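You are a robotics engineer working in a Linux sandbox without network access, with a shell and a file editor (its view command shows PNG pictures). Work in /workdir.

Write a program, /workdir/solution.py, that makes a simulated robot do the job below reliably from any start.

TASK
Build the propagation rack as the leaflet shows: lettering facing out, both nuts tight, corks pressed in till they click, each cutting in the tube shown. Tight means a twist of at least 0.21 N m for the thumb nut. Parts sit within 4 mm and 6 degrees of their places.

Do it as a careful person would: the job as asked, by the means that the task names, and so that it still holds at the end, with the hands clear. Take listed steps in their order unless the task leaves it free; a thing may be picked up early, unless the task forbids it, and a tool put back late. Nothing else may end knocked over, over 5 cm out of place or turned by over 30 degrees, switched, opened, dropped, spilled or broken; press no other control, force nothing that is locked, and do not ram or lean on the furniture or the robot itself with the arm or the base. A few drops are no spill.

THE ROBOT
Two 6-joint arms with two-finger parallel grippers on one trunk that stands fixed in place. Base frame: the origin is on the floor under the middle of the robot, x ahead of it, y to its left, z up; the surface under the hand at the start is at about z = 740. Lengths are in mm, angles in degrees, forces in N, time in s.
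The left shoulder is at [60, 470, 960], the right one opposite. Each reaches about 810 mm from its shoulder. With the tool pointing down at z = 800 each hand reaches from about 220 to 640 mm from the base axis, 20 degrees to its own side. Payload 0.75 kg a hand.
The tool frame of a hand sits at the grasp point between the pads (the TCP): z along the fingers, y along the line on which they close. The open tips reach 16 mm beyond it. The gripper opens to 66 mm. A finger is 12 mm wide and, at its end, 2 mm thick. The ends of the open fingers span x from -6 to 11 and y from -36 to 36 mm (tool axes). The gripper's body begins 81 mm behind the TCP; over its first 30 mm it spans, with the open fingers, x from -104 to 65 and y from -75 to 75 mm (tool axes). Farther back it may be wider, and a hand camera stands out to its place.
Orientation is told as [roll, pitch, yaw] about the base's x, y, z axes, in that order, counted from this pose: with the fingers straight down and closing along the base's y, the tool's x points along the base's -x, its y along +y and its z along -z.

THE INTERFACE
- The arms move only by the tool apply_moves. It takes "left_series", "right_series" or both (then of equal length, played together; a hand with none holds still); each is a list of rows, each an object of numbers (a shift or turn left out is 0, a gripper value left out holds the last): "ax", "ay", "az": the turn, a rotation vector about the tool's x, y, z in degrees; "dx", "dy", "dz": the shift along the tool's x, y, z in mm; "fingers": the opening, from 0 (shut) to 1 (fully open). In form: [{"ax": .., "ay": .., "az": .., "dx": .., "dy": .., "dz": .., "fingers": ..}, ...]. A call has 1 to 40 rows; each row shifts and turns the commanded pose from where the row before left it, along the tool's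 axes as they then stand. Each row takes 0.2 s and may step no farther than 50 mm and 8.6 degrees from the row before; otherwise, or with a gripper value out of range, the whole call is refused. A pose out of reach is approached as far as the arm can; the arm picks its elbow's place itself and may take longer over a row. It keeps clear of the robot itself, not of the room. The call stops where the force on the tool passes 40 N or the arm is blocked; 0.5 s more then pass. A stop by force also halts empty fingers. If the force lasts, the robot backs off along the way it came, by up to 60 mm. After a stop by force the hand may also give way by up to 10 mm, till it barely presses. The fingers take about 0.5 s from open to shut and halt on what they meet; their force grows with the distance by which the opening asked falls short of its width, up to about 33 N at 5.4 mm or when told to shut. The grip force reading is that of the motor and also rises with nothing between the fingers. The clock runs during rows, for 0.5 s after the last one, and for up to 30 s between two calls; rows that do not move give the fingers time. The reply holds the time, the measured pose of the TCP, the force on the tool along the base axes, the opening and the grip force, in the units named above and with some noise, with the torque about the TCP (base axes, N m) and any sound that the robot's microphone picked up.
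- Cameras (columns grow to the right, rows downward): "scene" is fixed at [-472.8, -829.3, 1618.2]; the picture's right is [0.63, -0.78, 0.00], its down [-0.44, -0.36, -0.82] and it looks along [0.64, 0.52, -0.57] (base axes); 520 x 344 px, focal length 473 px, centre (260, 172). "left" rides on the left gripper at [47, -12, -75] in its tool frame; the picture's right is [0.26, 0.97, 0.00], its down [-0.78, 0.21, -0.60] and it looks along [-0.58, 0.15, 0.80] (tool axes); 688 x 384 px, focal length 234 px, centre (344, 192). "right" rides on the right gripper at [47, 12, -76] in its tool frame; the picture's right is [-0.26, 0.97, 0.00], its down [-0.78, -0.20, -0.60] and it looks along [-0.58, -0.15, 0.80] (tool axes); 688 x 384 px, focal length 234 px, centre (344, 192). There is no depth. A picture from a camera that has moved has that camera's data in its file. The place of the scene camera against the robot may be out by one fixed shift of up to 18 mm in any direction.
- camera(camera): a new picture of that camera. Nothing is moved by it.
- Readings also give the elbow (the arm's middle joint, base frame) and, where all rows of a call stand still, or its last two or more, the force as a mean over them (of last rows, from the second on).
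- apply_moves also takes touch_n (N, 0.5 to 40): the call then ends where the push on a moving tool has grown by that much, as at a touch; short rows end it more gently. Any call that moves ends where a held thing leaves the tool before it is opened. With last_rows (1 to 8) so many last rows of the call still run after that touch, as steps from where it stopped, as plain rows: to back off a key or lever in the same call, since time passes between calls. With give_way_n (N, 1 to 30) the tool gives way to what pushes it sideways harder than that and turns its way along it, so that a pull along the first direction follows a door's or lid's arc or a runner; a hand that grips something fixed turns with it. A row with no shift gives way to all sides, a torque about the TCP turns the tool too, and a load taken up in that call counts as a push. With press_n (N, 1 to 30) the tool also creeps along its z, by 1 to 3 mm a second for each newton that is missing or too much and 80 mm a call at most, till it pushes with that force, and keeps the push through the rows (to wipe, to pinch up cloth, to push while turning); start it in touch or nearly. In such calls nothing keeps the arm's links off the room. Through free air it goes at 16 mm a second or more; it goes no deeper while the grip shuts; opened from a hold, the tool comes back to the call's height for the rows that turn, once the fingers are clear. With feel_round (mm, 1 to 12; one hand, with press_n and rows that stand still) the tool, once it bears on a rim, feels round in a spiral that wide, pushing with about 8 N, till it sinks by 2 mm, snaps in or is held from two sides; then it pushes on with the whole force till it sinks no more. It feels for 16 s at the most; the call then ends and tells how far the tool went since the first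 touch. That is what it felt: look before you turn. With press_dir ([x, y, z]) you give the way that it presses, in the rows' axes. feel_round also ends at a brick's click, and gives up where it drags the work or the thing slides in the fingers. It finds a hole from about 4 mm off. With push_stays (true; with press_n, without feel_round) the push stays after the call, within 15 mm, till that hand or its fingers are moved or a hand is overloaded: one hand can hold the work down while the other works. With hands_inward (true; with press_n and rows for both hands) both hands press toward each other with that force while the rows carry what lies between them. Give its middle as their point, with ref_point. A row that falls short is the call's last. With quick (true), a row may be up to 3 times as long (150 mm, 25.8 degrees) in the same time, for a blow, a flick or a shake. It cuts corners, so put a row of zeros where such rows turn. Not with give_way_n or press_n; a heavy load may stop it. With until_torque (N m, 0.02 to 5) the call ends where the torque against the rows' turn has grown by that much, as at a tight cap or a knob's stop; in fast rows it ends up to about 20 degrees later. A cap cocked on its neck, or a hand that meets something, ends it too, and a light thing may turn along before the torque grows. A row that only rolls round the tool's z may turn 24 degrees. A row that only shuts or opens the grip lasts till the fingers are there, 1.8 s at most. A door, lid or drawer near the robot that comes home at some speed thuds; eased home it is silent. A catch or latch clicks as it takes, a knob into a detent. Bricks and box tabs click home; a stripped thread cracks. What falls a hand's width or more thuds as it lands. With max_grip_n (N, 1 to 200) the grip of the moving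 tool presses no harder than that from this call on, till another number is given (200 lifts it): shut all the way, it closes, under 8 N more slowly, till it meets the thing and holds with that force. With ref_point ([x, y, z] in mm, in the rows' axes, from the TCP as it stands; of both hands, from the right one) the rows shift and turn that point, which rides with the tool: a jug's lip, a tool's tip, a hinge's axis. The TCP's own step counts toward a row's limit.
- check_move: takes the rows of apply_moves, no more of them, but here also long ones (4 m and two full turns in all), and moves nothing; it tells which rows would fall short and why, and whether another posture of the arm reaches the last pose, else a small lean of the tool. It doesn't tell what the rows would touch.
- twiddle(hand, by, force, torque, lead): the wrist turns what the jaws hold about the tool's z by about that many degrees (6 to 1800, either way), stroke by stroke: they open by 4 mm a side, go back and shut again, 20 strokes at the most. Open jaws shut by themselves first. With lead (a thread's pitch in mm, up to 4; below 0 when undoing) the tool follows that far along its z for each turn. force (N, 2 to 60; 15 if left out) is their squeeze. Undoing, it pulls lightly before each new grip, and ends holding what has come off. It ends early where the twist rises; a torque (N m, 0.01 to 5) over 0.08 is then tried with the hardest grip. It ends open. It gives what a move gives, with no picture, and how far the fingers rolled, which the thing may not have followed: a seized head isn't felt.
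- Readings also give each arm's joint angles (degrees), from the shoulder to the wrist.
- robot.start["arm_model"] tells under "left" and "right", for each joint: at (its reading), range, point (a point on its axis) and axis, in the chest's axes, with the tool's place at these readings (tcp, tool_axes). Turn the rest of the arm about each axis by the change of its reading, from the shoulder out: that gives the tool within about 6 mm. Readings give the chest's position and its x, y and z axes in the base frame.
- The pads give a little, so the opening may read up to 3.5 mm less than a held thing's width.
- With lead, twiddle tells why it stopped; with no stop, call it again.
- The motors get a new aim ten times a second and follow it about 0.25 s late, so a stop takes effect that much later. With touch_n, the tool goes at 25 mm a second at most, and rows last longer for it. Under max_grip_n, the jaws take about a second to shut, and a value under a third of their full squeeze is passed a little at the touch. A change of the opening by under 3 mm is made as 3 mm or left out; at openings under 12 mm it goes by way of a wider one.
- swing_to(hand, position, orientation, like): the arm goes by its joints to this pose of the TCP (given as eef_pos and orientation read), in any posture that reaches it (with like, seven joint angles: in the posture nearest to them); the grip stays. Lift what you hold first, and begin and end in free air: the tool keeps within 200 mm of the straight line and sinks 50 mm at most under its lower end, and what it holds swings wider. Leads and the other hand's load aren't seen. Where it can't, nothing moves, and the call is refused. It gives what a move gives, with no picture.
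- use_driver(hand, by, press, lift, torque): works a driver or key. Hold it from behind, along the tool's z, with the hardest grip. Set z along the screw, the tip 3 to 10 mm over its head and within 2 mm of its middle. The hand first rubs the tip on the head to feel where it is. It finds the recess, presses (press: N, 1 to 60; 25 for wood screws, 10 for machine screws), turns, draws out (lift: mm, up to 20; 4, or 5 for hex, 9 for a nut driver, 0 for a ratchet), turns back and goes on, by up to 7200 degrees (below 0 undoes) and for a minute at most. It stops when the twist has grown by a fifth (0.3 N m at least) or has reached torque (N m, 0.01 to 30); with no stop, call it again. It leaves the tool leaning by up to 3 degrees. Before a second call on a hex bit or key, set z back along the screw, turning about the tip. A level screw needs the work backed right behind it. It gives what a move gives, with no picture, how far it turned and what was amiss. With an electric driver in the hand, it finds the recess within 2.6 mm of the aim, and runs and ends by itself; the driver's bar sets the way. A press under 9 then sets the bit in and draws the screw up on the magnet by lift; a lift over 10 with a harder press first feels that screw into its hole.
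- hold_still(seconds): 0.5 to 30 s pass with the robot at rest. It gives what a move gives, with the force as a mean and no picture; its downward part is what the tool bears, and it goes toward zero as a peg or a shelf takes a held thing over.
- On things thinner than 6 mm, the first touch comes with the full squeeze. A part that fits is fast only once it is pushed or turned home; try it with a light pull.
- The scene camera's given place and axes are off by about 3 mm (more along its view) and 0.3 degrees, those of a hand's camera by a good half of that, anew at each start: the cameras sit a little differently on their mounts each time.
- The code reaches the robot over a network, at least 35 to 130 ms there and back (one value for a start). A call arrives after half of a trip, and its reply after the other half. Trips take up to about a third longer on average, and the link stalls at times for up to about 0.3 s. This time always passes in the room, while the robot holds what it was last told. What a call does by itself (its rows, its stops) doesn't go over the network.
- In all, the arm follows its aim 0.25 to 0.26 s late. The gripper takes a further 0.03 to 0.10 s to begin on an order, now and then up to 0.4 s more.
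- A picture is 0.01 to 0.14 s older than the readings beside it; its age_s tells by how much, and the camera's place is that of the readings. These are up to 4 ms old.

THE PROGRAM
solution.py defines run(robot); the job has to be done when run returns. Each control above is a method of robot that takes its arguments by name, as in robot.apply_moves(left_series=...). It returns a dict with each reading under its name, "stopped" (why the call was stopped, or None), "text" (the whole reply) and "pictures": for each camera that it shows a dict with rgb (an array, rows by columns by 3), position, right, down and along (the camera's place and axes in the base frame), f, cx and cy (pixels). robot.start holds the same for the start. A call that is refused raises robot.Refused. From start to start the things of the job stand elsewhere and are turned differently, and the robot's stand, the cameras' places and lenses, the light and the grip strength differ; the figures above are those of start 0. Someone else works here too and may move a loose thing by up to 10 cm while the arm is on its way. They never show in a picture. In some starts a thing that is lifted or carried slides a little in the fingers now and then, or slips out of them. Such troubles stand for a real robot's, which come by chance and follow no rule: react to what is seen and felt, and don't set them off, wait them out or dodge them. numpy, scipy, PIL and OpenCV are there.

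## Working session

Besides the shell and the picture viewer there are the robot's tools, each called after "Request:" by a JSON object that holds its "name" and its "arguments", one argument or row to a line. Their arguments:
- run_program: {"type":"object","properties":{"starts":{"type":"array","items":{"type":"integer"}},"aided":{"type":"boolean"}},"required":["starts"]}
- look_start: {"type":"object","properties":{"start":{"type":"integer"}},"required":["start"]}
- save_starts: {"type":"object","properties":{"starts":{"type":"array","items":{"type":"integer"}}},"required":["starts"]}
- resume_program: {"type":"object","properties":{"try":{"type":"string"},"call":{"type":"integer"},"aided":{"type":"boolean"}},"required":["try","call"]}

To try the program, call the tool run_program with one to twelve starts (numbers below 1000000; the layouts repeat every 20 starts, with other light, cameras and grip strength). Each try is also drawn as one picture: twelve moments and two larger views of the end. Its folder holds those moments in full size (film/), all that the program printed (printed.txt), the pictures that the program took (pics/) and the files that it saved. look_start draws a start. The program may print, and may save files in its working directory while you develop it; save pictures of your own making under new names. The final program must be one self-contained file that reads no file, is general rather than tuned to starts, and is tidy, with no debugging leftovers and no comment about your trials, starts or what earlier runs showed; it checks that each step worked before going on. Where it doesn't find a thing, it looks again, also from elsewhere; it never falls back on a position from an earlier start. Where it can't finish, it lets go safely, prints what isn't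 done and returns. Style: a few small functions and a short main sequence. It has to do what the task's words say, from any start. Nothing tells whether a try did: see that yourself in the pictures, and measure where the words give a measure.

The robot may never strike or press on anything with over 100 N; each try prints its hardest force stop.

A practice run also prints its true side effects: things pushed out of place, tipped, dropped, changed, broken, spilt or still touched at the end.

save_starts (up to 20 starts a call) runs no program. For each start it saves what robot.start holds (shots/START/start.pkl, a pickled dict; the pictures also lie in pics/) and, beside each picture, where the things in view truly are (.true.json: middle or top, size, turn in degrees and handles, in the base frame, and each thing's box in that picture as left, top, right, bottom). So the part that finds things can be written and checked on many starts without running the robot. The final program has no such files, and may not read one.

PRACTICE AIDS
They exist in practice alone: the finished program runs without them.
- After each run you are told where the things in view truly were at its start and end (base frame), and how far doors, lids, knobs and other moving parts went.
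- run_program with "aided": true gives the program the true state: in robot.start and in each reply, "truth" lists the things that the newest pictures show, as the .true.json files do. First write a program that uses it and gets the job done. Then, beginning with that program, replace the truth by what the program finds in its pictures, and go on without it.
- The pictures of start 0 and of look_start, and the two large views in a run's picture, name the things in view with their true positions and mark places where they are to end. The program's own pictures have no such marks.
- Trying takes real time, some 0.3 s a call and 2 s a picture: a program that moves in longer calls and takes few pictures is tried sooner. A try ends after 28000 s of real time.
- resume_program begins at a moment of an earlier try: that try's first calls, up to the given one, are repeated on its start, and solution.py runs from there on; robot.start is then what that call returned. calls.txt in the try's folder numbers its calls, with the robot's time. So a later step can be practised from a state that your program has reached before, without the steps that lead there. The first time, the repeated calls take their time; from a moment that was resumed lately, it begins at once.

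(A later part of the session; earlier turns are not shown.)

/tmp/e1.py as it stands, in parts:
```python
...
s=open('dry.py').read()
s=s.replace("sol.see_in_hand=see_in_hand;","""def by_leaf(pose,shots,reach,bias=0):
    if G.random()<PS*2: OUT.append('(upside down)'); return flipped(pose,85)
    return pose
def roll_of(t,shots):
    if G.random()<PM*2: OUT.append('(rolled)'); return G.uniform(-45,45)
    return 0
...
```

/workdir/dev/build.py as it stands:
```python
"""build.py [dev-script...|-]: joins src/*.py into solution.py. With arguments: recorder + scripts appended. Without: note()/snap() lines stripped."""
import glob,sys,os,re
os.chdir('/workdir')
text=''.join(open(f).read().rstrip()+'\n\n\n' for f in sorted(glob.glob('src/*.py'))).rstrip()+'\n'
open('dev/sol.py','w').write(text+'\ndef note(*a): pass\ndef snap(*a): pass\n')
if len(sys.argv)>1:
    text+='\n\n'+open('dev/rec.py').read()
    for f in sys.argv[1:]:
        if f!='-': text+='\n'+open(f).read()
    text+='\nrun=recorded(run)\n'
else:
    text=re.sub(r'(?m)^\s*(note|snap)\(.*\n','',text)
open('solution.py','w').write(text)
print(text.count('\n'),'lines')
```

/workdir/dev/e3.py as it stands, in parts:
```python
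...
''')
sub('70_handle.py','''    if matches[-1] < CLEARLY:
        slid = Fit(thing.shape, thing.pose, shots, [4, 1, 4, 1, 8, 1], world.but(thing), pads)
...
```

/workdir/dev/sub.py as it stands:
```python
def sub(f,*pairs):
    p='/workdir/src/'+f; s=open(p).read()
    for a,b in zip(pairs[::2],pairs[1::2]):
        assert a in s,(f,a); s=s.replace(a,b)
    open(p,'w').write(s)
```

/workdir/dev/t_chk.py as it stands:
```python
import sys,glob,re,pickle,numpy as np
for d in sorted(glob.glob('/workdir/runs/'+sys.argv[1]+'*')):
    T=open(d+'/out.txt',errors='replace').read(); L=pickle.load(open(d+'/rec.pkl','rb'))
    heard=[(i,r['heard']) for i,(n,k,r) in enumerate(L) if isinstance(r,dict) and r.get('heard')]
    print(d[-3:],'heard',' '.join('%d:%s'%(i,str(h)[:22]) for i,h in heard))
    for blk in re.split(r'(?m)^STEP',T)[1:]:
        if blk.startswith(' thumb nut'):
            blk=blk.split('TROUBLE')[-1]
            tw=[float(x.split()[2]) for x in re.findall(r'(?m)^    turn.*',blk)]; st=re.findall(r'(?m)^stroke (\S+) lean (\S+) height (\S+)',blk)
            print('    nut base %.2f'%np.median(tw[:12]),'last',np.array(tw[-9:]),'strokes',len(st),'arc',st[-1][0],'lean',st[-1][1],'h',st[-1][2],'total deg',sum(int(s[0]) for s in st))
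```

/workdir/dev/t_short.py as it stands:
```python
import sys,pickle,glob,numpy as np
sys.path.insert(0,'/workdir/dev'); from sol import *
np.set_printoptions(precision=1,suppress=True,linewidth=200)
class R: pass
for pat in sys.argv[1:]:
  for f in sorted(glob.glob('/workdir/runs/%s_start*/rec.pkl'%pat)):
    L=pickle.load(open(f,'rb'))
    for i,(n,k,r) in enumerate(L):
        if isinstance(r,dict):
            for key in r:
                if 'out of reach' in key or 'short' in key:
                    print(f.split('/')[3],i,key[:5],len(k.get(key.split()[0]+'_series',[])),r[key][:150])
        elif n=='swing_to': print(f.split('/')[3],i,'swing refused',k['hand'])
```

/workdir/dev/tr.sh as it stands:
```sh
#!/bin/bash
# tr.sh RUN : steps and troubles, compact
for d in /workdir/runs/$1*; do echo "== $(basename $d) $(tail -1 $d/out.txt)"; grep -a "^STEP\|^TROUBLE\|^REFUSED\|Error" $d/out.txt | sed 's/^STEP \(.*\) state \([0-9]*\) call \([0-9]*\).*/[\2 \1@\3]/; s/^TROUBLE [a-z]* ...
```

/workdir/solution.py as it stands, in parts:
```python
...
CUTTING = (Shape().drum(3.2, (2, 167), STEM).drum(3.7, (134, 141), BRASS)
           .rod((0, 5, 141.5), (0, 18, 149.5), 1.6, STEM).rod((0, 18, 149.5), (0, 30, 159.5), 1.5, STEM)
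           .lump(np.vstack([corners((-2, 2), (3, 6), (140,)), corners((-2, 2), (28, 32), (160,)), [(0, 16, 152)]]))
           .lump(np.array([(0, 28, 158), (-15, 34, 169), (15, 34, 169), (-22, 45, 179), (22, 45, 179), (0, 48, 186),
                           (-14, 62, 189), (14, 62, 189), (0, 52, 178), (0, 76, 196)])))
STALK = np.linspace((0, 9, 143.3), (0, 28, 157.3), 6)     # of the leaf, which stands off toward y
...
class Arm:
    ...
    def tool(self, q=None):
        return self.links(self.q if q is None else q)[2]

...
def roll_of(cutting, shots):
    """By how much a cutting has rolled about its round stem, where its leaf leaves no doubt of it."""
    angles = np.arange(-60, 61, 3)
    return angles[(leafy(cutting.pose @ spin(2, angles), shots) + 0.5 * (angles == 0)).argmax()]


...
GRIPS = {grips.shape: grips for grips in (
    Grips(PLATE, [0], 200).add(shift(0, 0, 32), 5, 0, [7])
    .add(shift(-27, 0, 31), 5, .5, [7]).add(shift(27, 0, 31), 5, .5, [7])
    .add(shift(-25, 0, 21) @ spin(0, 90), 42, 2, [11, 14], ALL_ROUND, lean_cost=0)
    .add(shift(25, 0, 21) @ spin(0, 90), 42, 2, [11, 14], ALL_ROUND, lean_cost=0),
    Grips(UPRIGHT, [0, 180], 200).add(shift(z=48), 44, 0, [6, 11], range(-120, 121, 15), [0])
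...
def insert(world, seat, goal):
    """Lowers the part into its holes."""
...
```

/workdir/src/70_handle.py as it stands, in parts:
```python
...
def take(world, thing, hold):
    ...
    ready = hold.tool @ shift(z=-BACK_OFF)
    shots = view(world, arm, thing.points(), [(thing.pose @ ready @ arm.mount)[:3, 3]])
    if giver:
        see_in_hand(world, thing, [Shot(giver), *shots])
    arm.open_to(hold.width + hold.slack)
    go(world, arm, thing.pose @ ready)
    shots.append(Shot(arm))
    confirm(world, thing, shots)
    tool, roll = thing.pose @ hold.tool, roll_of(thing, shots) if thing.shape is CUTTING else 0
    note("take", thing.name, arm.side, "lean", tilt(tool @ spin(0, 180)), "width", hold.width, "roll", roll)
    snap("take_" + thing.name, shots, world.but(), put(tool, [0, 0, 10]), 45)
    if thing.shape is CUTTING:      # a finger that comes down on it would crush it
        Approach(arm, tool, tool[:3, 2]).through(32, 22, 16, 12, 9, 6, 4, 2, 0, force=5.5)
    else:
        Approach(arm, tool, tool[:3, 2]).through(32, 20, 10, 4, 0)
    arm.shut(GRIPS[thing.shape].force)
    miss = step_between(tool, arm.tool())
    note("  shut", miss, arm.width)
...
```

```bash
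cd /workdir; grep -c "^  down" runs/04[459]_start*/out.txt runs/05[12]_start*/out.txt | grep -v ":0"; for f in $(grep -l "^  down" runs/04[0-9]_start*/out.txt runs/05[12]_start*/out.txt); do echo "== $f"; grep "^STEP\|^  down\|^take\|TROUBLE\|plan " $f | grep -B2 -A3 "^  down" | cut -c1-90; done | head -120
```

```text
runs/044_start500/out.txt:2
runs/044_start502/out.txt:1
runs/044_start504/out.txt:3
runs/044_start505/out.txt:2
runs/044_start508/out.txt:2
runs/044_start509/out.txt:3
runs/044_start511/out.txt:2
runs/044_start514/out.txt:2
runs/044_start515/out.txt:3
runs/044_start516/out.txt:3
runs/044_start519/out.txt:6
runs/044_start531/out.txt:2
runs/045_start600/out.txt:1
runs/045_start601/out.txt:2
runs/045_start603/out.txt:2
runs/045_start606/out.txt:4
runs/045_start610/out.txt:2
runs/045_start611/out.txt:2
runs/045_start613/out.txt:2
runs/045_start614/out.txt:2
runs/045_start617/out.txt:3
runs/045_start618/out.txt:2
runs/045_start619/out.txt:2
runs/049_start704/out.txt:3
runs/049_start705/out.txt:1
runs/049_start706/out.txt:2
runs/049_start707/out.txt:2
runs/049_start708/out.txt:2
runs/049_start709/out.txt:3
runs/049_start711/out.txt:2
runs/049_start712/out.txt:2
runs/049_start713/out.txt:2
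runs/049_start714/out.txt:2
runs/049_start715/out.txt:3
runs/049_start717/out.txt:3
runs/051_start800/out.txt:1
runs/051_start801/out.txt:1
runs/051_start803/out.txt:2
runs/051_start804/out.txt:3
runs/051_start805/out.txt:2
runs/051_start806/out.txt:2
runs/051_start807/out.txt:2
runs/051_start808/out.txt:2
runs/051_start809/out.txt:2
runs/051_start810/out.txt:2
runs/051_start811/out.txt:2
runs/052_start812/out.txt:2
runs/052_start813/out.txt:2
runs/052_start814/out.txt:3
runs/052_start815/out.txt:3
runs/052_start816/out.txt:2
runs/052_start817/out.txt:3
runs/052_start818/out.txt:2
runs/052_start819/out.txt:2
runs/052_start901/out.txt:2
runs/052_start908/out.txt:2
runs/052_start910/out.txt:2
runs/052_start911/out.txt:2
== runs/040_start300/out.txt
  plan upright inf 3.62
take upright left lean 0.24 width 16.0
  down [-0.1  -0.09 -0.39 -0.11 -0.13  0.17]
  plan upright 1.41 inf
take upright right lean 15.2 width 44.0
STEP upright state 3 call 286 t 535
== runs/040_start303/out.txt
  plan upright inf 4.3
take upright left lean 15.13 width 44.0
  down [ 0.71 -1.24 -0.53 -0.4  -0.13 -0.25]
  plan upright 2.66 inf
take upright right lean 15.57 width 44.0
STEP upright state 3 call 196 t 367
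--
  plan thumb nut inf 4.64
take thumb nut left lean 10.02 width 30.0
  down [ 1.68  0.18 -1.29  0.27 -0.43 -0.06]
  plan thumb nut 2.34 inf
take thumb nut right lean 10.27 width 30.0
STEP tube state 7 call 958 t 1743
== runs/040_start305/out.txt
  plan upright inf 2.9
take upright left lean 14.36 width 44.0
  down [ 0.03 -0.13  1.99  0.09  0.16 -0.33]
  plan upright 1.27 inf
take upright right lean 15.38 width 44.0
STEP upright state 3 call 232 t 413
--
  plan thumb nut inf 4.51
take thumb nut left lean 10.09 width 30.0
  down [-2.26 -0.66  0.68 -0.14  0.62  0.04]
  plan thumb nut 1.67 inf
take thumb nut right lean 0.65 width 30.0
STEP tube state 7 call 898 t 1588
== runs/040_start306/out.txt
  plan upright inf 4.17
take upright left lean 0.59 width 44.0
  down [-0.35  0.23 -0.36  0.16  0.1   0.11]
  plan upright 1.74 inf
take upright right lean 15.16 width 44.0
STEP upright state 3 call 207 t 354
--
  plan thumb nut inf 4.09
take thumb nut left lean 0.45 width 30.0
  down [-0.52  0.56 -0.75 -0.   -0.09 -0.1 ]
  plan thumb nut 2.17 inf
take thumb nut right lean 0.1 width 30.0
STEP tube state 7 call 912 t 1607
== runs/040_start307/out.txt
  plan upright inf 3.03
take upright left lean 0.41 width 44.0
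  down [ 0.39  0.35 -0.28  0.07 -0.27  0.03]
  plan upright 1.46 inf
take upright right lean 14.81 width 44.0
TROUBLE upright the upright does not go in
--
  plan thumb nut 7.93 4.56
take thumb nut left lean 0.05 width 30.0
  down [-0.37  0.33 -1.13  0.19 -0.05  0.13]
  plan thumb nut 1.89 inf
take thumb nut right lean 0.18 width 30.0
STEP tube state 7 call 844 t 1596
== runs/040_start309/out.txt
  plan upright inf 3.78
take upright left lean 13.2 width 16.0
  down [ 0.43 -0.2   0.2   0.12 -0.14 -0.33]
  plan upright 2.52 inf
take upright right lean 29.8 width 16.0
STEP upright state 3 call 228 t 422
--
  plan thumb nut inf 4.28
take thumb nut left lean 10.17 width 30.0
  down [-2.38  2.9   1.82  0.68  0.56 -0.31]
  plan thumb nut 1.8 inf
take thumb nut right lean 0.85 width 30.0
TROUBLE thumb nut the thumb nut is not where it was
== runs/040_start310/out.txt
  plan upright inf 3.48
take upright left lean 29.77 width 44.0
  down [ 0.99 -0.06  1.17  0.04 -0.49 -0.27]
  plan upright 1.0 inf
take upright right lean 1.16 width 44.0
STEP upright state 3 call 205 t 358
--
  plan thumb nut 7.19 4.55
take thumb nut left lean 10.67 width 30.0
  down [ 0.82 -0.16  0.48 -0.06 -0.16  0.15]
  plan thumb nut 1.99 inf
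take thumb nut right lean 9.98 width 30.0
STEP tube state 7 call 769 t 1414
== runs/040_start312/out.txt
  plan upright inf 3.63
take upright left lean 14.8 width 44.0
  down [ 2.08 -0.49 -0.   -0.21 -0.87  0.07]
  plan upright 2.1 inf
take upright right lean 15.54 width 44.0
STEP upright state 3 call 210 t 375
--
  plan thumb nut inf 4.39
take thumb nut left lean 9.22 width 30.0
  down [ 0.07  0.6  -0.44  0.13 -0.29 -0.02]
  plan thumb nut 2.15 inf
take thumb nut right lean 10.28 width 30.0
STEP tube state 7 call 755 t 1405
== runs/040_start314/out.txt
  plan upright inf 3.62
take upright left lean 14.83 width 44.0
  down [ 0.13 -0.01 -2.49  0.13 -0.18 -0.16]
  plan upright 2.09 inf
take upright right lean 29.59 width 16.0
STEP upright state 3 call 217 t 399
--
  plan thumb nut 7.24 4.55
take thumb nut left lean 0.07 width 30.0
  down [-0.19 -1.51 -1.06 -0.42 -0.08  0.11]
  plan thumb nut 2.94 inf
take thumb nut right lean 19.8 width 30.0
STEP tube state 7 call 882 t 1661
== runs/040_start318/out.txt
```

```bash
cd /workdir/dev; export OMP_NUM_THREADS=1 OPENBLAS_NUM_THREADS=1; PYTHONPATH=.:$PYTHONPATH python3 - <<'E'
from sub import sub
sub('70_handle.py', """    tool, roll = thing.pose @ hold.tool, roll_of(thing, shots) if thing.shape is CUTTING else 0
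""", """    tool, by_the_leaf = thing.pose @ hold.tool, thing.shape is CUTTING and hold.tool[2, 3] > STALK[0, 2]
    roll = roll_of(thing, shots) if by_the_leaf else 0
""")
E
cd /workdir; python3 dev/build.py; awk 'length>120' solution.py; python3 - <<'E'
import sys; sys.path.insert(0,'/workdir')
import solution as s, numpy as np
z=s.GRIPS[s.CUTTING].poses[:,2,3]; print(np.histogram(z,bins=[0,80,125,140,143.3,146,150,200]))
E
python3 dev/build.py -; rm -rf keep/src_053; cp -r src keep/src_053; df -h /workdir | tail -1; du -sh runs
```

```text
2224 lines
(array([ 621,  947,    0,    0,    0,    0, 1640]), array([  0. ,  80. , 125. , 140. , 143.3, 146. , 150. , 200. ]))
2330 lines
/dev/vda        252G   15G   68G  18% /
13G	runs
```

Request:
{"name": "run_program", "arguments": {
  "starts": [1000,1001,1002,1003,1004,1005,1006,1007,1008,1009,1011,1017]
}}

```text
start 1000: the program ran to its end; ended at 2947 s after 1586 calls; force stops 0; side effects: none; picture: runs/053_start1000/film.png
truly, at the start (base frame, mm): rack base middle [401.0, -90.0, 753.0], turned -86.0 degrees; rack rail middle [258.0, -56.0, 746.0], turned -96.0 degrees; name plate middle [285.0, 255.0, 770.0], turned -90.0 degrees; rack upright middle [445.0, 305.0, 798.0], turned -90.0 degrees; rack upright middle [445.0, 205.0, 798.0], turned -90.0 degrees; rooting tube middle [306.0, -325.0, 804.0], turned -90.0 degrees; green cutting middle [426.0, -437.0, 845.0], turned -90.0 degrees; rooting tube middle [306.0, -381.0, 804.0], turned -90.0 degrees; pink cutting middle [425.0, -325.0, 845.0], turned -90.0 degrees; rooting tube middle [306.0, -437.0, 804.0], turned -90.0 degrees; white cutting middle [426.0, -493.0, 845.0], turned -90.0 degrees; rooting tube middle [307.0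, -493.0, 804.0], turned -90.0 degrees; purple cutting middle [425.0, -381.0, 845.0], turned -90.0 degrees; thumb nut middle [388.0, 263.0, 757.0], turned -88.0 degrees; thumb nut middle [268.0, 181.0, 757.0], turned -69.0 degrees; bored cork middle [335.0, 336.0, 760.0], turned -90.0 degrees
truly, at the end (base frame, mm): rack base middle [402.0, -90.0, 753.0], turned -86.0 degrees; rack rail middle [414.0, -90.0, 833.0], turned -86.0 degrees; name plate middle [366.0, -93.0, 772.0], turned -87.0 degrees; rack upright middle [405.0, 55.0, 800.0], turned -88.0 degrees; rack upright middle [423.0, -234.0, 800.0], turned -87.0 degrees; rooting tube middle [409.0, 0.0, 806.0], turned 48.0 degrees; green cutting middle [446.0, -1.0, 853.0], turned -90.0 degrees; rooting tube middle [413.0, -60.0, 806.0], turned 64.0 degrees; pink cutting middle [450.0, -58.0, 851.0], turned -87.0 degrees; rooting tube middle [417.0, -120.0, 806.0], turned -41.0 degrees; white cutting middle [454.0, -118.0, 851.0], turned -88.0 degrees; rooting tube middle [421.0, -179.0, 806.0], turned 3.0 degrees; purple cutting middle [458.0, -176.0, 851.0], turned -85.0 degrees; thumb nut middle [405.0, 55.0, 847.0], turned -59.0 degrees; thumb nut middle [423.0, -234.0, 847.0], turned 133.0 degrees; bored cork middle [409.0, 0.0, 862.0], turned 4.0 degrees

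start 1001: the program ran to its end; ended at 3081 s after 1685 calls; force stops 0; side effects: none; picture: runs/053_start1001/film.png
truly, at the start (base frame, mm): rack base middle [444.0, -90.0, 753.0], turned -90.0 degrees; rack rail middle [320.0, -103.0, 746.0], turned -91.0 degrees; name plate middle [335.0, 255.0, 770.0], turned -90.0 degrees; rack upright middle [495.0, 305.0, 798.0], turned -90.0 degrees; rack upright middle [495.0, 205.0, 798.0], turned -90.0 degrees; rooting tube middle [370.0, -316.0, 804.0], turned -90.0 degrees; green cutting middle [351.0, -282.0, 786.0], turned 156.0 degrees; rooting tube middle [370.0, -372.0, 804.0], turned -90.0 degrees; pink cutting middle [490.0, -316.0, 845.0], turned -90.0 degrees; rooting tube middle [370.0, -428.0, 804.0], turned -90.0 degrees; white cutting middle [490.0, -484.0, 845.0], turned -90.0 degrees; rooting tube middle [370.0, -484.0, 804.0], turned -90.0 degrees; purple cutting middle [490.0, -372.0, 845.0], turned -90.0 degrees; thumb nut middle [438.0, 300.0, 757.0], turned -90.0 degrees; thumb nut middle [438.0, 210.0, 757.0], turned -90.0 degrees; bored cork middle [385.0, 336.0, 760.0], turned -90.0 degrees
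truly, at the end (base frame, mm): rack base middle [444.0, -90.0, 753.0], turned -90.0 degrees; rack rail middle [456.0, -90.0, 833.0], turned -90.0 degrees; name plate middle [409.0, -91.0, 772.0], turned -90.0 degrees; rack upright middle [456.0, 55.0, 800.0], turned -90.0 degrees; rack upright middle [458.0, -234.0, 800.0], turned -90.0 degrees; rooting tube middle [457.0, 1.0, 806.0], turned 34.0 degrees; green cutting middle [493.0, 2.0, 851.0], turned -89.0 degrees; rooting tube middle [457.0, -60.0, 806.0], turned 45.0 degrees; pink cutting middle [494.0, -61.0, 851.0], turned -93.0 degrees; rooting tube middle [458.0, -120.0, 806.0], turned 39.0 degrees; white cutting middle [494.0, -121.0, 851.0], turned -92.0 degrees; rooting tube middle [458.0, -179.0, 806.0], turned 19.0 degrees; purple cutting middle [495.0, -181.0, 851.0], turned -92.0 degrees; thumb nut middle [456.0, 55.0, 847.0], turned -13.0 degrees; thumb nut middle [458.0, -234.0, 847.0], turned -58.0 degrees; bored cork middle [457.0, 1.0, 862.0], turned 1.0 degrees

start 1002: the program ran to its end; ended at 3116 s after 1733 calls; force stops 0; side effects: none; picture: runs/053_start1002/film.png
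truly, at the start (base frame, mm): rack base middle [522.0, 26.0, 753.0], turned -111.0 degrees; rack rail middle [355.0, 28.0, 746.0], turned -85.0 degrees; name plate middle [385.0, 355.0, 770.0], turned -90.0 degrees; rack upright middle [545.0, 405.0, 798.0], turned -90.0 degrees; rack upright middle [545.0, 305.0, 798.0], turned -90.0 degrees; rooting tube middle [420.0, -216.0, 804.0], turned -90.0 degrees; green cutting middle [540.0, -328.0, 845.0], turned -90.0 degrees; rooting tube middle [420.0, -272.0, 804.0], turned -90.0 degrees; pink cutting middle [540.0, -216.0, 845.0], turned -90.0 degrees; rooting tube middle [420.0, -328.0, 804.0], turned -90.0 degrees; white cutting middle [540.0, -384.0, 845.0], turned -90.0 degrees; rooting tube middle [420.0, -384.0, 804.0], turned -90.0 degrees; purple cutting middle [269.0, -284.0, 742.0], turned 27.0 degrees; thumb nut middle [488.0, 400.0, 757.0], turned -90.0 degrees; thumb nut middle [488.0, 310.0, 757.0], turned -90.0 degrees; bored cork middle [435.0, 436.0, 760.0], turned -90.0 degrees
truly, at the end (base frame, mm): rack base middle [523.0, 27.0, 753.0], turned -112.0 degrees; rack rail middle [533.0, 22.0, 833.0], turned -111.0 degrees; name plate middle [490.0, 40.0, 772.0], turned -112.0 degrees; rack upright middle [587.0, 157.0, 800.0], turned -111.0 degrees; rack upright middle [481.0, -113.0, 800.0], turned -114.0 degrees; rooting tube middle [568.0, 106.0, 806.0], turned 144.0 degrees; green cutting middle [602.0, 92.0, 851.0], turned -111.0 degrees; rooting tube middle [545.0, 50.0, 806.0], turned 24.0 degrees; pink cutting middle [576.0, 30.0, 851.0], turned -122.0 degrees; rooting tube middle [523.0, -6.0, 806.0], turned 23.0 degrees; white cutting middle [557.0, -20.0, 851.0], turned -113.0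 degrees; rooting tube middle [502.0, -62.0, 806.0], turned -110.0 degrees; purple cutting middle [536.0, -75.0, 851.0], turned -111.0 degrees; thumb nut middle [587.0, 157.0, 847.0], turned 92.0 degrees; thumb nut middle [481.0, -113.0, 847.0], turned 131.0 degrees; bored cork middle [568.0, 105.0, 862.0], turned -22.0 degrees

start 1003: the program ran to its end; ended at 3028 s after 1649 calls; force stops 0; side effects: none; picture: runs/053_start1003/film.png
truly, at the start (base frame, mm): rack base middle [458.0, -40.0, 753.0], turned -84.0 degrees; rack rail middle [320.0, -35.0, 746.0], turned -94.0 degrees; name plate middle [335.0, 305.0, 770.0], turned -90.0 degrees; rack upright middle [589.0, 387.0, 748.0], turned -5.0 degrees; rack upright middle [495.0, 255.0, 798.0], turned -90.0 degrees; rooting tube middle [330.0, -279.0, 804.0], turned -86.0 degrees; green cutting middle [458.0, -381.0, 845.0], turned -86.0 degrees; rooting tube middle [334.0, -335.0, 804.0], turned -86.0 degrees; pink cutting middle [449.0, -270.0, 845.0], turned -86.0 degrees; rooting tube middle [338.0, -391.0, 804.0], turned -86.0 degrees; white cutting middle [462.0, -437.0, 845.0], turned -86.0 degrees; rooting tube middle [343.0, -447.0, 804.0], turned -86.0 degrees; purple cutting middle [453.0, -326.0, 845.0], turned -86.0 degrees; thumb nut middle [438.0, 350.0, 757.0], turned -90.0 degrees; thumb nut middle [438.0, 260.0, 757.0], turned -90.0 degrees; bored cork middle [385.0, 386.0, 760.0], turned -90.0 degrees
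truly, at the end (base frame, mm): rack base middle [458.0, -40.0, 753.0], turned -84.0 degrees; rack rail middle [471.0, -40.0, 833.0], turned -84.0 degrees; name plate middle [423.0, -44.0, 772.0], turned -84.0 degrees; rack upright middle [455.0, 106.0, 800.0], turned 95.0 degrees; rack upright middle [486.0, -183.0, 800.0], turned 94.0 degrees; rooting tube middle [462.0, 50.0, 806.0], turned 15.0 degrees; green cutting middle [499.0, 54.0, 851.0], turned -84.0 degrees; rooting tube middle [468.0, -9.0, 806.0], turned 16.0 degrees; pink cutting middle [505.0, -8.0, 851.0], turned -87.0 degrees; rooting tube middle [474.0, -69.0, 806.0], turned 52.0 degrees; white cutting middle [511.0, -66.0, 851.0], turned -84.0 degrees; rooting tube middle [481.0, -128.0, 806.0], turned -112.0 degrees; purple cutting middle [518.0, -127.0, 851.0], turned -87.0 degrees; thumb nut middle [486.0, -183.0, 847.0], turned 157.0 degrees; bored cork middle [469.0, -9.0, 862.0], turned 56.0 degrees; bored cork middle [475.0, -69.0, 862.0], turned -38.0 degrees

start 1004: the program ran to its end; ended at 3254 s after 1693 calls; force stops 0; side effects: none; picture: runs/053_start1004/film.png
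truly, at the start (base frame, mm): rack base middle [501.0, 39.0, 753.0], turned -88.0 degrees; rack rail middle [361.0, 38.0, 746.0], turned -93.0 degrees; name plate middle [385.0, 355.0, 770.0], turned -90.0 degrees; rack upright middle [628.0, 415.0, 757.0], turned 161.0 degrees; rack upright middle [545.0, 305.0, 798.0], turned -90.0 degrees; rooting tube middle [399.0, -222.0, 804.0], turned -97.0 degrees; green cutting middle [505.0, -348.0, 845.0], turned -97.0 degrees; rooting tube middle [393.0, -278.0, 804.0], turned -97.0 degrees; pink cutting middle [535.0, -267.0, 750.0], turned 173.0 degrees; rooting tube middle [386.0, -334.0, 804.0], turned -97.0 degrees; white cutting middle [498.0, -404.0, 845.0], turned -97.0 degrees; rooting tube middle [379.0, -389.0, 804.0], turned -97.0 degrees; purple cutting middle [603.0, -310.0, 766.0], turned 36.0 degrees; thumb nut middle [488.0, 400.0, 757.0], turned -90.0 degrees; thumb nut middle [488.0, 310.0, 757.0], turned -90.0 degrees; bored cork middle [435.0, 436.0, 760.0], turned -90.0 degrees
truly, at the end (base frame, mm): rack base middle [501.0, 39.0, 753.0], turned -88.0 degrees; rack rail middle [513.0, 38.0, 833.0], turned -88.0 degrees; name plate middle [465.0, 38.0, 772.0], turned -88.0 degrees; rack upright middle [508.0, 184.0, 800.0], turned 90.0 degrees; rack upright middle [517.0, -106.0, 800.0], turned 90.0 degrees; rooting tube middle [512.0, 129.0, 806.0], turned -10.0 degrees; green cutting middle [549.0, 129.0, 851.0], turned -89.0 degrees; rooting tube middle [513.0, 69.0, 806.0], turned 15.0 degrees; pink cutting middle [550.0, 69.0, 851.0], turned -89.0 degrees; rooting tube middle [515.0, 9.0, 806.0], turned 33.0 degrees; white cutting middle [552.0, 11.0, 851.0], turned -87.0 degrees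; rooting tube middle [517.0, -51.0, 806.0], turned -13.0 degrees; purple cutting middle [554.0, -51.0, 851.0], turned -89.0 degrees; thumb nut middle [508.0, 184.0, 847.0], turned 152.0 degrees; thumb nut middle [517.0, -106.0, 847.0], turned 152.0 degrees; bored cork middle [512.0, 129.0, 862.0], turned -16.0 degrees

start 1005: the program ran to its end; ended at 3095 s after 1644 calls; force stops 0; side effects: none; picture: runs/053_start1005/film.png
truly, at the start (base frame, mm): rack base middle [423.0, -73.0, 753.0], turned -84.0 degrees; rack rail middle [259.0, -100.0, 746.0], turned -86.0 degrees; name plate middle [285.0, 255.0, 770.0], turned -90.0 degrees; rack upright middle [445.0, 305.0, 798.0], turned -90.0 degrees; rack upright middle [445.0, 205.0, 798.0], turned -90.0 degrees; rooting tube middle [315.0, -318.0, 804.0], turned -89.0 degrees; green cutting middle [437.0, -427.0, 845.0], turned -89.0 degrees; rooting tube middle [316.0, -374.0, 804.0], turned -89.0 degrees; pink cutting middle [434.0, -315.0, 845.0], turned -89.0 degrees; rooting tube middle [318.0, -430.0, 804.0], turned -89.0 degrees; white cutting middle [438.0, -483.0, 845.0], turned -89.0 degrees; rooting tube middle [319.0, -486.0, 804.0], turned -89.0 degrees; purple cutting middle [436.0, -371.0, 845.0], turned -89.0 degrees; thumb nut middle [388.0, 300.0, 757.0], turned -90.0 degrees; thumb nut middle [384.0, 376.0, 750.0], turned 176.0 degrees; bored cork middle [335.0, 336.0, 760.0], turned -90.0 degrees
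truly, at the end (base frame, mm): rack base middle [423.0, -73.0, 753.0], turned -84.0 degrees; rack rail middle [436.0, -71.0, 833.0], turned -84.0 degrees; name plate middle [387.0, -77.0, 772.0], turned -85.0 degrees; rack upright middle [421.0, 73.0, 800.0], turned -86.0 degrees; rack upright middle [450.0, -216.0, 800.0], turned 95.0 degrees; rooting tube middle [427.0, 18.0, 806.0], turned 21.0 degrees; green cutting middle [465.0, 18.0, 850.0], turned -91.0 degrees; rooting tube middle [433.0, -41.0, 806.0], turned 50.0 degrees; pink cutting middle [471.0, -37.0, 850.0], turned -83.0 degrees; rooting tube middle [440.0, -101.0, 806.0], turned -40.0 degrees; white cutting middle [477.0, -99.0, 850.0], turned -87.0 degrees; rooting tube middle [446.0, -160.0, 806.0], turned 4.0 degrees; purple cutting middle [484.0, -158.0, 852.0], turned -87.0 degrees; thumb nut middle [450.0, -216.0, 847.0], turned -36.0 degrees; bored cork middle [435.0, -41.0, 862.0], turned 111.0 degrees; bored cork middle [441.0, -101.0, 862.0], turned -172.0 degrees

start 1006: the program ran to its end; ended at 3173 s after 1641 calls; force stops 0; side effects: none; picture: runs/053_start1006/film.png
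truly, at the start (base frame, mm): rack base middle [442.0, -40.0, 753.0], turned -82.0 degrees; rack rail middle [321.0, -46.0, 746.0], turned -90.0 degrees; name plate middle [335.0, 305.0, 770.0], turned -90.0 degrees; rack upright middle [495.0, 355.0, 798.0], turned -90.0 degrees; rack upright middle [495.0, 255.0, 798.0], turned -90.0 degrees; rooting tube middle [354.0, -277.0, 804.0], turned -87.0 degrees; green cutting middle [478.0, -383.0, 845.0], turned -87.0 degrees; rooting tube middle [356.0, -333.0, 804.0], turned -87.0 degrees; pink cutting middle [473.0, -271.0, 845.0], turned -87.0 degrees; rooting tube middle [359.0, -389.0, 804.0], turned -87.0 degrees; white cutting middle [484.0, -496.0, 759.0], turned 119.0 degrees; rooting tube middle [361.0, -445.0, 804.0], turned -87.0 degrees; purple cutting middle [476.0, -327.0, 845.0], turned -87.0 degrees; thumb nut middle [438.0, 350.0, 757.0], turned -90.0 degrees; thumb nut middle [438.0, 260.0, 757.0], turned -90.0 degrees; bored cork middle [385.0, 386.0, 760.0], turned -90.0 degrees
truly, at the end (base frame, mm): rack base middle [442.0, -40.0, 753.0], turned -82.0 degrees; rack rail middle [455.0, -39.0, 833.0], turned -82.0 degrees; name plate middle [407.0, -46.0, 772.0], turned -82.0 degrees; rack upright middle [474.0, -182.0, 800.0], turned -84.0 degrees; rooting tube middle [443.0, 50.0, 806.0], turned 23.0 degrees; green cutting middle [480.0, 56.0, 853.0], turned -82.0 degrees; rooting tube middle [451.0, -9.0, 806.0], turned 24.0 degrees; pink cutting middle [489.0, -5.0, 853.0], turned -84.0 degrees; rooting tube middle [460.0, -68.0, 806.0], turned 37.0 degrees; white cutting middle [497.0, -65.0, 851.0], turned -85.0 degrees; rooting tube middle [468.0, -128.0, 806.0], turned 77.0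 degrees; purple cutting middle [505.0, -123.0, 853.0], turned -83.0 degrees; thumb nut middle [433.0, 105.0, 847.0], turned -139.0 degrees; thumb nut middle [474.0, -182.0, 847.0], turned -20.0 degrees; bored cork middle [444.0, 51.0, 862.0], turned -18.0 degrees; bored cork middle [452.0, -9.0, 862.0], turned -7.0 degrees

start 1007: the program ran to its end; ended at 2894 s after 1512 calls; force stops 0; side effects: none; picture: runs/053_start1007/film.png
truly, at the start (base frame, mm): rack base middle [397.0, -58.0, 753.0], turned -93.0 degrees; rack rail middle [271.0, -88.0, 746.0], turned -85.0 degrees; name plate middle [285.0, 255.0, 770.0], turned -90.0 degrees; rack upright middle [445.0, 305.0, 798.0], turned -90.0 degrees; rack upright middle [445.0, 205.0, 798.0], turned -90.0 degrees; rooting tube middle [279.0, -320.0, 804.0], turned -88.0 degrees; green cutting middle [403.0, -427.0, 845.0], turned -88.0 degrees; rooting tube middle [281.0, -376.0, 804.0], turned -88.0 degrees; pink cutting middle [399.0, -315.0, 845.0], turned -88.0 degrees; rooting tube middle [283.0, -432.0, 804.0], turned -88.0 degrees; white cutting middle [405.0, -483.0, 845.0], turned -88.0 degrees; rooting tube middle [286.0, -488.0, 804.0], turned -88.0 degrees; purple cutting middle [401.0, -371.0, 845.0], turned -88.0 degrees; thumb nut middle [380.0, 262.0, 757.0], turned 93.0 degrees; thumb nut middle [393.0, 182.0, 757.0], turned -102.0 degrees; bored cork middle [335.0, 336.0, 760.0], turned -90.0 degrees
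truly, at the end (base frame, mm): rack base middle [397.0, -58.0, 753.0], turned -93.0 degrees; rack rail middle [409.0, -59.0, 833.0], turned -93.0 degrees; name plate middle [361.0, -57.0, 772.0], turned -93.0 degrees; rack upright middle [415.0, 87.0, 800.0], turned -94.0 degrees; rack upright middle [402.0, -204.0, 800.0], turned -94.0 degrees; rooting tube middle [414.0, 32.0, 806.0], turned 84.0 degrees; green cutting middle [450.0, 32.0, 851.0], turned -89.0 degrees; rooting tube middle [411.0, -29.0, 806.0], turned 60.0 degrees; pink cutting middle [448.0, -31.0, 851.0], turned -94.0 degrees; rooting tube middle [409.0, -88.0, 806.0], turned 146.0 degrees; white cutting middle [445.0, -91.0, 851.0], turned -94.0 degrees; rooting tube middle [406.0, -148.0, 806.0], turned -5.0 degrees; purple cutting middle [443.0, -150.0, 854.0], turned -95.0 degrees; thumb nut middle [415.0, 87.0, 847.0], turned 122.0 degrees; thumb nut middle [402.0, -204.0, 847.0], turned 101.0 degrees; bored cork middle [414.0, 32.0, 862.0], turned 13.0 degrees

start 1008: the program ran to its end; ended at 3132 s after 1643 calls; force stops 0; side effects: none; picture: runs/053_start1008/film.png
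truly, at the start (base frame, mm): rack base middle [401.0, -56.0, 753.0], turned -93.0 degrees; rack rail middle [260.0, -56.0, 746.0], turned -87.0 degrees; name plate middle [285.0, 255.0, 770.0], turned -90.0 degrees; rack upright middle [445.0, 305.0, 798.0], turned -90.0 degrees; rack upright middle [445.0, 205.0, 798.0], turned -90.0 degrees; rooting tube middle [280.0, -332.0, 804.0], turned -81.0 degrees; green cutting middle [415.0, -424.0, 845.0], turned -81.0 degrees; rooting tube middle [288.0, -387.0, 804.0], turned -81.0 degrees; pink cutting middle [425.0, -269.0, 742.0], turned 100.0 degrees; rooting tube middle [297.0, -442.0, 804.0], turned -81.0 degrees; white cutting middle [463.0, -540.0, 759.0], turned 156.0 degrees; rooting tube middle [305.0, -498.0, 804.0], turned -81.0 degrees; purple cutting middle [490.0, -403.0, 763.0], turned -73.0 degrees; thumb nut middle [388.0, 300.0, 757.0], turned -90.0 degrees; thumb nut middle [388.0, 210.0, 757.0], turned -90.0 degrees; bored cork middle [335.0, 336.0, 760.0], turned -90.0 degrees
truly, at the end (base frame, mm): rack base middle [401.0, -56.0, 753.0], turned -93.0 degrees; rack rail middle [414.0, -57.0, 833.0], turned -93.0 degrees; name plate middle [366.0, -54.0, 772.0], turned -93.0 degrees; rack upright middle [422.0, 88.0, 800.0], turned -94.0 degrees; rack upright middle [405.0, -201.0, 800.0], turned 86.0 degrees; rooting tube middle [420.0, 33.0, 806.0], turned 118.0 degrees; green cutting middle [457.0, 28.0, 851.0], turned -97.0 degrees; rooting tube middle [416.0, -27.0, 806.0], turned 59.0 degrees; pink cutting middle [453.0, -33.0, 850.0], turned -99.0 degrees; rooting tube middle [413.0, -87.0, 806.0], turned 118.0 degrees; white cutting middle [450.0, -83.0, 851.0], turned -84.0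 degrees; rooting tube middle [409.0, -147.0, 806.0], turned -1.0 degrees; purple cutting middle [446.0, -154.0, 851.0], turned -101.0 degrees; thumb nut middle [405.0, -201.0, 847.0], turned 84.0 degrees; bored cork middle [421.0, 32.0, 862.0], turned -2.0 degrees; bored cork middle [418.0, -27.0, 862.0], turned -6.0 degrees

start 1009: the program ran to its end; ended at 3089 s after 1661 calls; force stops 0; side effects: none; picture: runs/053_start1009/film.png
truly, at the start (base frame, mm): rack base middle [477.0, -24.0, 753.0], turned -97.0 degrees; rack rail middle [351.0, 4.0, 746.0], turned 90.0 degrees; name plate middle [335.0, 305.0, 770.0], turned -90.0 degrees; rack upright middle [593.0, 393.0, 766.0], turned 92.0 degrees; rack upright middle [495.0, 255.0, 798.0], turned -90.0 degrees; rooting tube middle [370.0, -266.0, 804.0], turned -90.0 degrees; green cutting middle [301.0, -288.0, 759.0], turned 144.0 degrees; rooting tube middle [370.0, -322.0, 804.0], turned -90.0 degrees; pink cutting middle [490.0, -266.0, 845.0], turned -90.0 degrees; rooting tube middle [370.0, -378.0, 804.0], turned -90.0 degrees; white cutting middle [490.0, -434.0, 845.0], turned -90.0 degrees; rooting tube middle [370.0, -434.0, 804.0], turned -90.0 degrees; purple cutting middle [490.0, -322.0, 845.0], turned -90.0 degrees; thumb nut middle [438.0, 350.0, 757.0], turned -90.0 degrees; thumb nut middle [438.0, 260.0, 757.0], turned -90.0 degrees; bored cork middle [385.0, 386.0, 760.0], turned -90.0 degrees
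truly, at the end (base frame, mm): rack base middle [477.0, -24.0, 753.0], turned -97.0 degrees; rack rail middle [489.0, -27.0, 833.0], turned 83.0 degrees; name plate middle [441.0, -20.0, 772.0], turned -97.0 degrees; rack upright middle [507.0, 118.0, 800.0], turned 81.0 degrees; rack upright middle [471.0, -170.0, 800.0], turned -99.0 degrees; rooting tube middle [501.0, 63.0, 806.0], turned -10.0 degrees; green cutting middle [537.0, 59.0, 851.0], turned -97.0 degrees; rooting tube middle [493.0, 4.0, 806.0], turned 21.0 degrees; pink cutting middle [531.0, 0.0, 854.0], turned -96.0 degrees; rooting tube middle [486.0, -56.0, 806.0], turned 22.0 degrees; white cutting middle [522.0, -62.0, 851.0], turned -100.0 degrees; rooting tube middle [479.0, -116.0, 806.0], turned 38.0 degrees; purple cutting middle [515.0, -121.0, 851.0], turned -99.0 degrees; thumb nut middle [507.0, 118.0, 847.0], turned 84.0 degrees; thumb nut middle [471.0, -170.0, 847.0], turned 66.0 degrees; bored cork middle [501.0, 63.0, 862.0], turned 142.0 degrees

start 1011: the program ran to its end; ended at 3554 s after 1864 calls; force stops 0; side effects: none; picture: runs/053_start1011/film.png
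truly, at the start (base frame, mm): rack base middle [521.0, -65.0, 753.0], turned 92.0 degrees; rack rail middle [369.0, -79.0, 746.0], turned -94.0 degrees; name plate middle [385.0, 255.0, 770.0], turned -90.0 degrees; rack upright middle [545.0, 305.0, 798.0], turned -90.0 degrees; rack upright middle [545.0, 205.0, 798.0], turned -90.0 degrees; rooting tube middle [411.0, -328.0, 804.0], turned -91.0 degrees; green cutting middle [357.0, -367.0, 765.0], turned -35.0 degrees; rooting tube middle [410.0, -384.0, 804.0], turned -91.0 degrees; pink cutting middle [530.0, -330.0, 845.0], turned -91.0 degrees; rooting tube middle [409.0, -440.0, 804.0], turned -91.0 degrees; white cutting middle [528.0, -498.0, 845.0], turned -91.0 degrees; rooting tube middle [409.0, -496.0, 804.0], turned -91.0 degrees; purple cutting middle [530.0, -386.0, 845.0], turned -91.0 degrees; thumb nut middle [482.0, 267.0, 757.0], turned 91.0 degrees; thumb nut middle [488.0, 210.0, 757.0], turned -90.0 degrees; bored cork middle [435.0, 336.0, 760.0], turned -90.0 degrees
truly, at the end (base frame, mm): rack base middle [521.0, -65.0, 753.0], turned 92.0 degrees; rack rail middle [510.0, -66.0, 833.0], turned -88.0 degrees; name plate middle [557.0, -64.0, 772.0], turned 92.0 degrees; rack upright middle [505.0, 79.0, 800.0], turned -88.0 degrees; rack upright middle [514.0, -210.0, 800.0], turned -89.0 degrees; rooting tube middle [507.0, 25.0, 806.0], turned 46.0 degrees; green cutting middle [475.0, -156.0, 851.0], turned 92.0 degrees; rooting tube middle [508.0, -35.0, 806.0], turned 18.0 degrees; pink cutting middle [474.0, -85.0, 851.0], turned 74.0 degrees; rooting tube middle [510.0, -96.0, 806.0], turned 60.0 degrees; white cutting middle [471.0, -35.0, 851.0], turned 91.0 degrees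; rooting tube middle [512.0, -155.0, 806.0], turned -101.0 degrees; purple cutting middle [469.0, 24.0, 850.0], turned 91.0 degrees; thumb nut middle [505.0, 79.0, 847.0], turned 51.0 degrees; thumb nut middle [514.0, -210.0, 847.0], turned -134.0 degrees; bored cork middle [505.0, 25.0, 862.0], turned 152.0 degrees

start 1017: the program ran to its end; ended at 3215 s after 1700 calls; force stops 0; side effects: none; picture: runs/053_start1017/film.png
truly, at the start (base frame, mm): rack base middle [511.0, 36.0, 753.0], turned -93.0 degrees; rack rail middle [401.0, 49.0, 746.0], turned -95.0 degrees; name plate middle [385.0, 355.0, 770.0], turned -90.0 degrees; rack upright middle [630.0, 467.0, 748.0], turned -146.0 degrees; rack upright middle [545.0, 305.0, 798.0], turned -90.0 degrees; rooting tube middle [400.0, -221.0, 804.0], turned -95.0 degrees; green cutting middle [378.0, -240.0, 742.0], turned 161.0 degrees; rooting tube middle [395.0, -277.0, 804.0], turned -95.0 degrees; pink cutting middle [519.0, -232.0, 845.0], turned -95.0 degrees; rooting tube middle [390.0, -333.0, 804.0], turned -95.0 degrees; white cutting middle [504.0, -399.0, 845.0], turned -95.0 degrees; rooting tube middle [385.0, -389.0, 804.0], turned -95.0 degrees; purple cutting middle [514.0, -287.0, 845.0], turned -95.0 degrees; thumb nut middle [487.0, 350.0, 757.0], turned 14.0 degrees; thumb nut middle [488.0, 284.0, 757.0], turned -21.0 degrees; bored cork middle [435.0, 436.0, 760.0], turned -90.0 degrees
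truly, at the end (base frame, mm): rack base middle [511.0, 36.0, 753.0], turned -93.0 degrees; rack rail middle [523.0, 34.0, 833.0], turned -93.0 degrees; name plate middle [476.0, 37.0, 772.0], turned -93.0 degrees; rack upright middle [530.0, 180.0, 800.0], turned -93.0 degrees; rack upright middle [517.0, -110.0, 800.0], turned -94.0 degrees; rooting tube middle [528.0, 124.0, 806.0], turned 0.0 degrees; green cutting middle [566.0, 123.0, 853.0], turned -93.0 degrees; rooting tube middle [526.0, 65.0, 806.0], turned 10.0 degrees; pink cutting middle [563.0, 61.0, 851.0], turned -95.0 degrees; rooting tube middle [523.0, 5.0, 806.0], turned 11.0 degrees; white cutting middle [561.0, 1.0, 853.0], turned -96.0 degrees; rooting tube middle [520.0, -56.0, 806.0], turned 47.0 degrees; purple cutting middle [557.0, -60.0, 851.0], turned -98.0 degrees; thumb nut middle [530.0, 180.0, 847.0], turned -47.0 degrees; thumb nut middle [517.0, -110.0, 847.0], turned -79.0 degrees; bored cork middle [529.0, 124.0, 862.0], turned -32.0 degrees
```

```bash
cd /workdir; dev/tr.sh 053 | sed 's/\[\([0-9]*\) \([a-z]*\)@[0-9]*\]/\1/g' | cut -c1-900; cat runs/053_start*/printed.txt | head; export OMP_NUM_THREADS=1; cd dev; python3 t_chk.py 053 | cut -c1-120; python3 t_short.py 053 | cut -c1-300 | tail -20; cd ..; for d in runs/053_start*; do echo -n "$d: "; grep "take .* cutting" $d/out.txt | awk '{printf "%s/%s/%s ", substr($2,1,2), substr($4,1,1), $NF}'; echo; done
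```

```text
== 053_start1000 cpu 202.8 calls 1586
 1 2 3 4 5 6 7 8 9 10 11 12 13 14 15 16 17 18
== 053_start1001 cpu 187.1 calls 1685
 1 2 3 4 5 6 7 8 9 10 11 12 !cork lost 13 14 15 16 17 18
== 053_start1002 cpu 176.3 calls 1733
 1 2 3 4 !rail lost 5 6 7 8 9 10 11 12 13 14 15 16 17 18
== 053_start1003 cpu 193.1 calls 1649
 1 2 3 4 5 6 7 8 9 10 11 12 13 14 15 16 17 18
== 053_start1004 cpu 195.9 calls 1693
 1 2 3 4 5 6 7 8 9 10 11 12 13 14 15 16 17 18
== 053_start1005 cpu 206.9 calls 1644
 1 !plate does not go down x2 2 3 4 5 6 7 8 9 10 11 12 13 14 15 16 17 18
== 053_start1006 cpu 197.2 calls 1641
 1 2 3 4 5 6 7 8 9 !tube misses its hole 10 11 12 13 14 15 16 17 !white lost !left arm finds no clear way 18
== 053_start1007 cpu 211.9 calls 1512
 1 2 3 4 5 6 7 8 9 10 11 12 13 14 15 16 17 18
== 053_start1008 cpu 188.1 calls 1643
 1 2 3 4 5 6 7 8 9 10 !right arm was stopped: the held thing left the tool 11 12 13 14 15 16 17 18
== 053_start1009 cpu 174.7 calls 1661
 1 2 3 4 5 6 7 8 9 10 11 12 13 !cork lost 14 15 16 17 18
== 053_start1011 cpu 206.4 calls 1864
 1 2 3 4 5 6 7 8 9 10 11 12 13 14 15 16 TROUBLE white something is in the way of the white 17 TROUBLE pink this grip does not bring the pink to its place 18
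== 053_start1017 cpu 161.8 calls 1700
 1 2 3 4 5 6 7 8 9 10 11 12 13 14 15 16 17 18
000 heard 1110:snap 1179:snap 1245:snap 1317:snap
    nut base 0.15 last [0.13 0.15 0.34 0.4  0.39 0.3  0.12 0.55 0.64] strokes 7 arc 328 lean 0.0 h 0.72 total deg 2296
    nut base 0.12 last [0.15 0.14 0.18 0.27 0.34 0.31 0.21 0.43 0.42] strokes 7 arc 328 lean 0.0 h 0.7 total deg 2296
001 heard 1167:snap 1253:snap 1321:snap 1392:snap
    nut base 0.15 last [0.16 0.09 0.17 0.15 0.2  0.13 0.35 0.38 0.48] strokes 14 arc 168 lean 12.0 h 0.08 total deg 2324
    nut base 0.11 last [0.08 0.17 0.16 0.31 0.34 0.22 0.28 0.43 0.49] strokes 7 arc 328 lean 0.0 h -0.44 total deg 2296
002 heard 1243:snap 1321:snap 1395:snap 1461:snap
    nut base 0.12 last [ 0.23 -0.01  0.07  0.11  0.34  0.18  0.23  0.4   0.51] strokes 19 arc 120 lean 20.0 h 1.72 total
    nut base 0.11 last [0.15 0.16 0.14 0.19 0.12 0.24 0.33 0.32 0.45] strokes 7 arc 328 lean 0.0 h -0.49 total deg 2296
003 heard 1166:snap 1242:snap 1316:snap 1383:snap
    nut base 0.14 last [0.15 0.17 0.13 0.14 0.13 0.19 0.31 0.39 0.45] strokes 7 arc 328 lean 0.0 h 1.07 total deg 2296
    nut base 0.15 last [0.14 0.14 0.13 0.13 0.18 0.25 0.33 0.45 0.49] strokes 14 arc 128 lean 0.0 h 0.3 total deg 2264
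004 heard 1199:snap 1267:snap 1334:snap 1400:snap
    nut base 0.15 last [0.12 0.19 0.11 0.16 0.28 0.36 0.39 0.45 0.5 ] strokes 7 arc 328 lean 0.0 h 0.24 total deg 2296
    nut base 0.12 last [0.12 0.12 0.03 0.1  0.06 0.06 0.16 0.35 0.43] strokes 14 arc 160 lean 12.0 h 1.21 total deg 2236
005 heard 1171:snap 1233:snap 1303:snap 1380:snap
    nut base 0.12 last [0.14 0.16 0.13 0.12 0.14 0.16 0.19 0.43 0.49] strokes 7 arc 328 lean 0.0 h 0.63 total deg 2296
    nut base 0.12 last [0.14 0.13 0.15 0.19 0.14 0.23 0.32 0.41 0.43] strokes 7 arc 328 lean 0.0 h 0.49 total deg 2296
006 heard 1080:snap 1155:snap 1228:snap 1293:snap
    nut base 0.15 last [0.18 0.18 0.14 0.16 0.18 0.17 0.16 0.38 0.45] strokes 7 arc 328 lean 0.0 h 0.7 total deg 2296
    nut base 0.12 last [0.1  0.12 0.1  0.1  0.13 0.14 0.3  0.36 0.46] strokes 7 arc 328 lean 0.0 h 0.48 total deg 2296
007 heard 1043:snap 1109:snap 1179:snap 1244:snap
    nut base 0.12 last [0.1  0.07 0.12 0.11 0.1  0.11 0.31 0.39 0.47] strokes 7 arc 328 lean 0.0 h 0.19 total deg 2296
    nut base 0.19 last [0.14 0.2  0.22 0.24 0.19 0.25 0.33 0.47 0.55] strokes 7 arc 328 lean 0.0 h -0.41 total deg 2296
008 heard 1111:snap 1176:snap 1248:snap 1318:snap
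    nut base 0.13 last [0.15 0.13 0.13 0.13 0.27 0.35 0.38 0.39 0.5 ] strokes 7 arc 328 lean 0.0 h 0.62 total deg 2296
    nut base 0.16 last [0.16 0.08 0.15 0.06 0.1  0.14 0.41 0.45 0.56] strokes 7 arc 328 lean 0.0 h 0.21 total deg 2296
009 heard 1135:snap 1201:snap 1295:snap 1364:snap
    nut base 0.12 last [0.12 0.15 0.14 0.13 0.17 0.28 0.32 0.42 0.49] strokes 7 arc 328 lean 0.0 h 0.91 total deg 2296
    nut base 0.13 last [0.26 0.3  0.33 0.39 0.39 0.24 0.24 0.41 0.48] strokes 7 arc 328 lean 0.0 h -0.36 total deg 2296
011 heard 1220:snap 1289:snap 1360:snap 1430:snap
    nut base 0.16 last [0.11 0.18 0.14 0.18 0.18 0.3  0.31 0.41 0.5 ] strokes 18 arc 124 lean 12.0 h -0.78 total deg 220
    nut base 0.16 last [0.14 0.14 0.15 0.16 0.16 0.35 0.36 0.44 0.54] strokes 7 arc 328 lean 0.0 h 1.25 total deg 2296
017 heard 1196:snap 1269:snap 1338:snap 1406:snap
    nut base 0.14 last [0.11 0.17 0.16 0.13 0.14 0.17 0.37 0.41 0.49] strokes 7 arc 328 lean 0.0 h 0.52 total deg 2296
    nut base 0.17 last [0.13 0.14 0.11 0.09 0.13 0.18 0.3  0.46 0.48] strokes 15 arc 152 lean 12.0 h 0.77 total deg 2280
runs/053_start1000: gr/r/0 pi/r/0 wh/r/0 pu/r/0 
runs/053_start1001: gr/r/0 gr/l/0 pi/r/0 wh/r/0 pu/r/0 
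runs/053_start1002: gr/r/0 pi/r/0 wh/r/0 pu/r/0 
runs/053_start1003: gr/r/0 pi/r/0 wh/r/0 pu/r/0 
runs/053_start1004: gr/r/0 pi/r/0 wh/r/0 pu/r/0 pu/l/0 
runs/053_start1005: gr/r/0 pi/r/0 wh/r/0 pu/r/0 
runs/053_start1006: gr/r/0 pi/r/0 wh/r/0 wh/r/0 wh/l/0 pu/r/0 
runs/053_start1007: gr/r/0 pi/r/0 wh/r/0 pu/r/0 
runs/053_start1008: gr/r/0 pi/r/0 wh/r/0 wh/l/0 pu/r/0 pu/l/0 
runs/053_start1009: gr/r/0 gr/l/0 pi/r/0 wh/r/0 pu/r/0 
runs/053_start1011: pu/r/0 wh/r/0 pi/r/-18 pi/l/0 pi/r/0 gr/r/0 gr/l/0 gr/r/0 
runs/053_start1017: gr/r/0 gr/l/0 pi/r/0 wh/r/0 pu/r/0 
```

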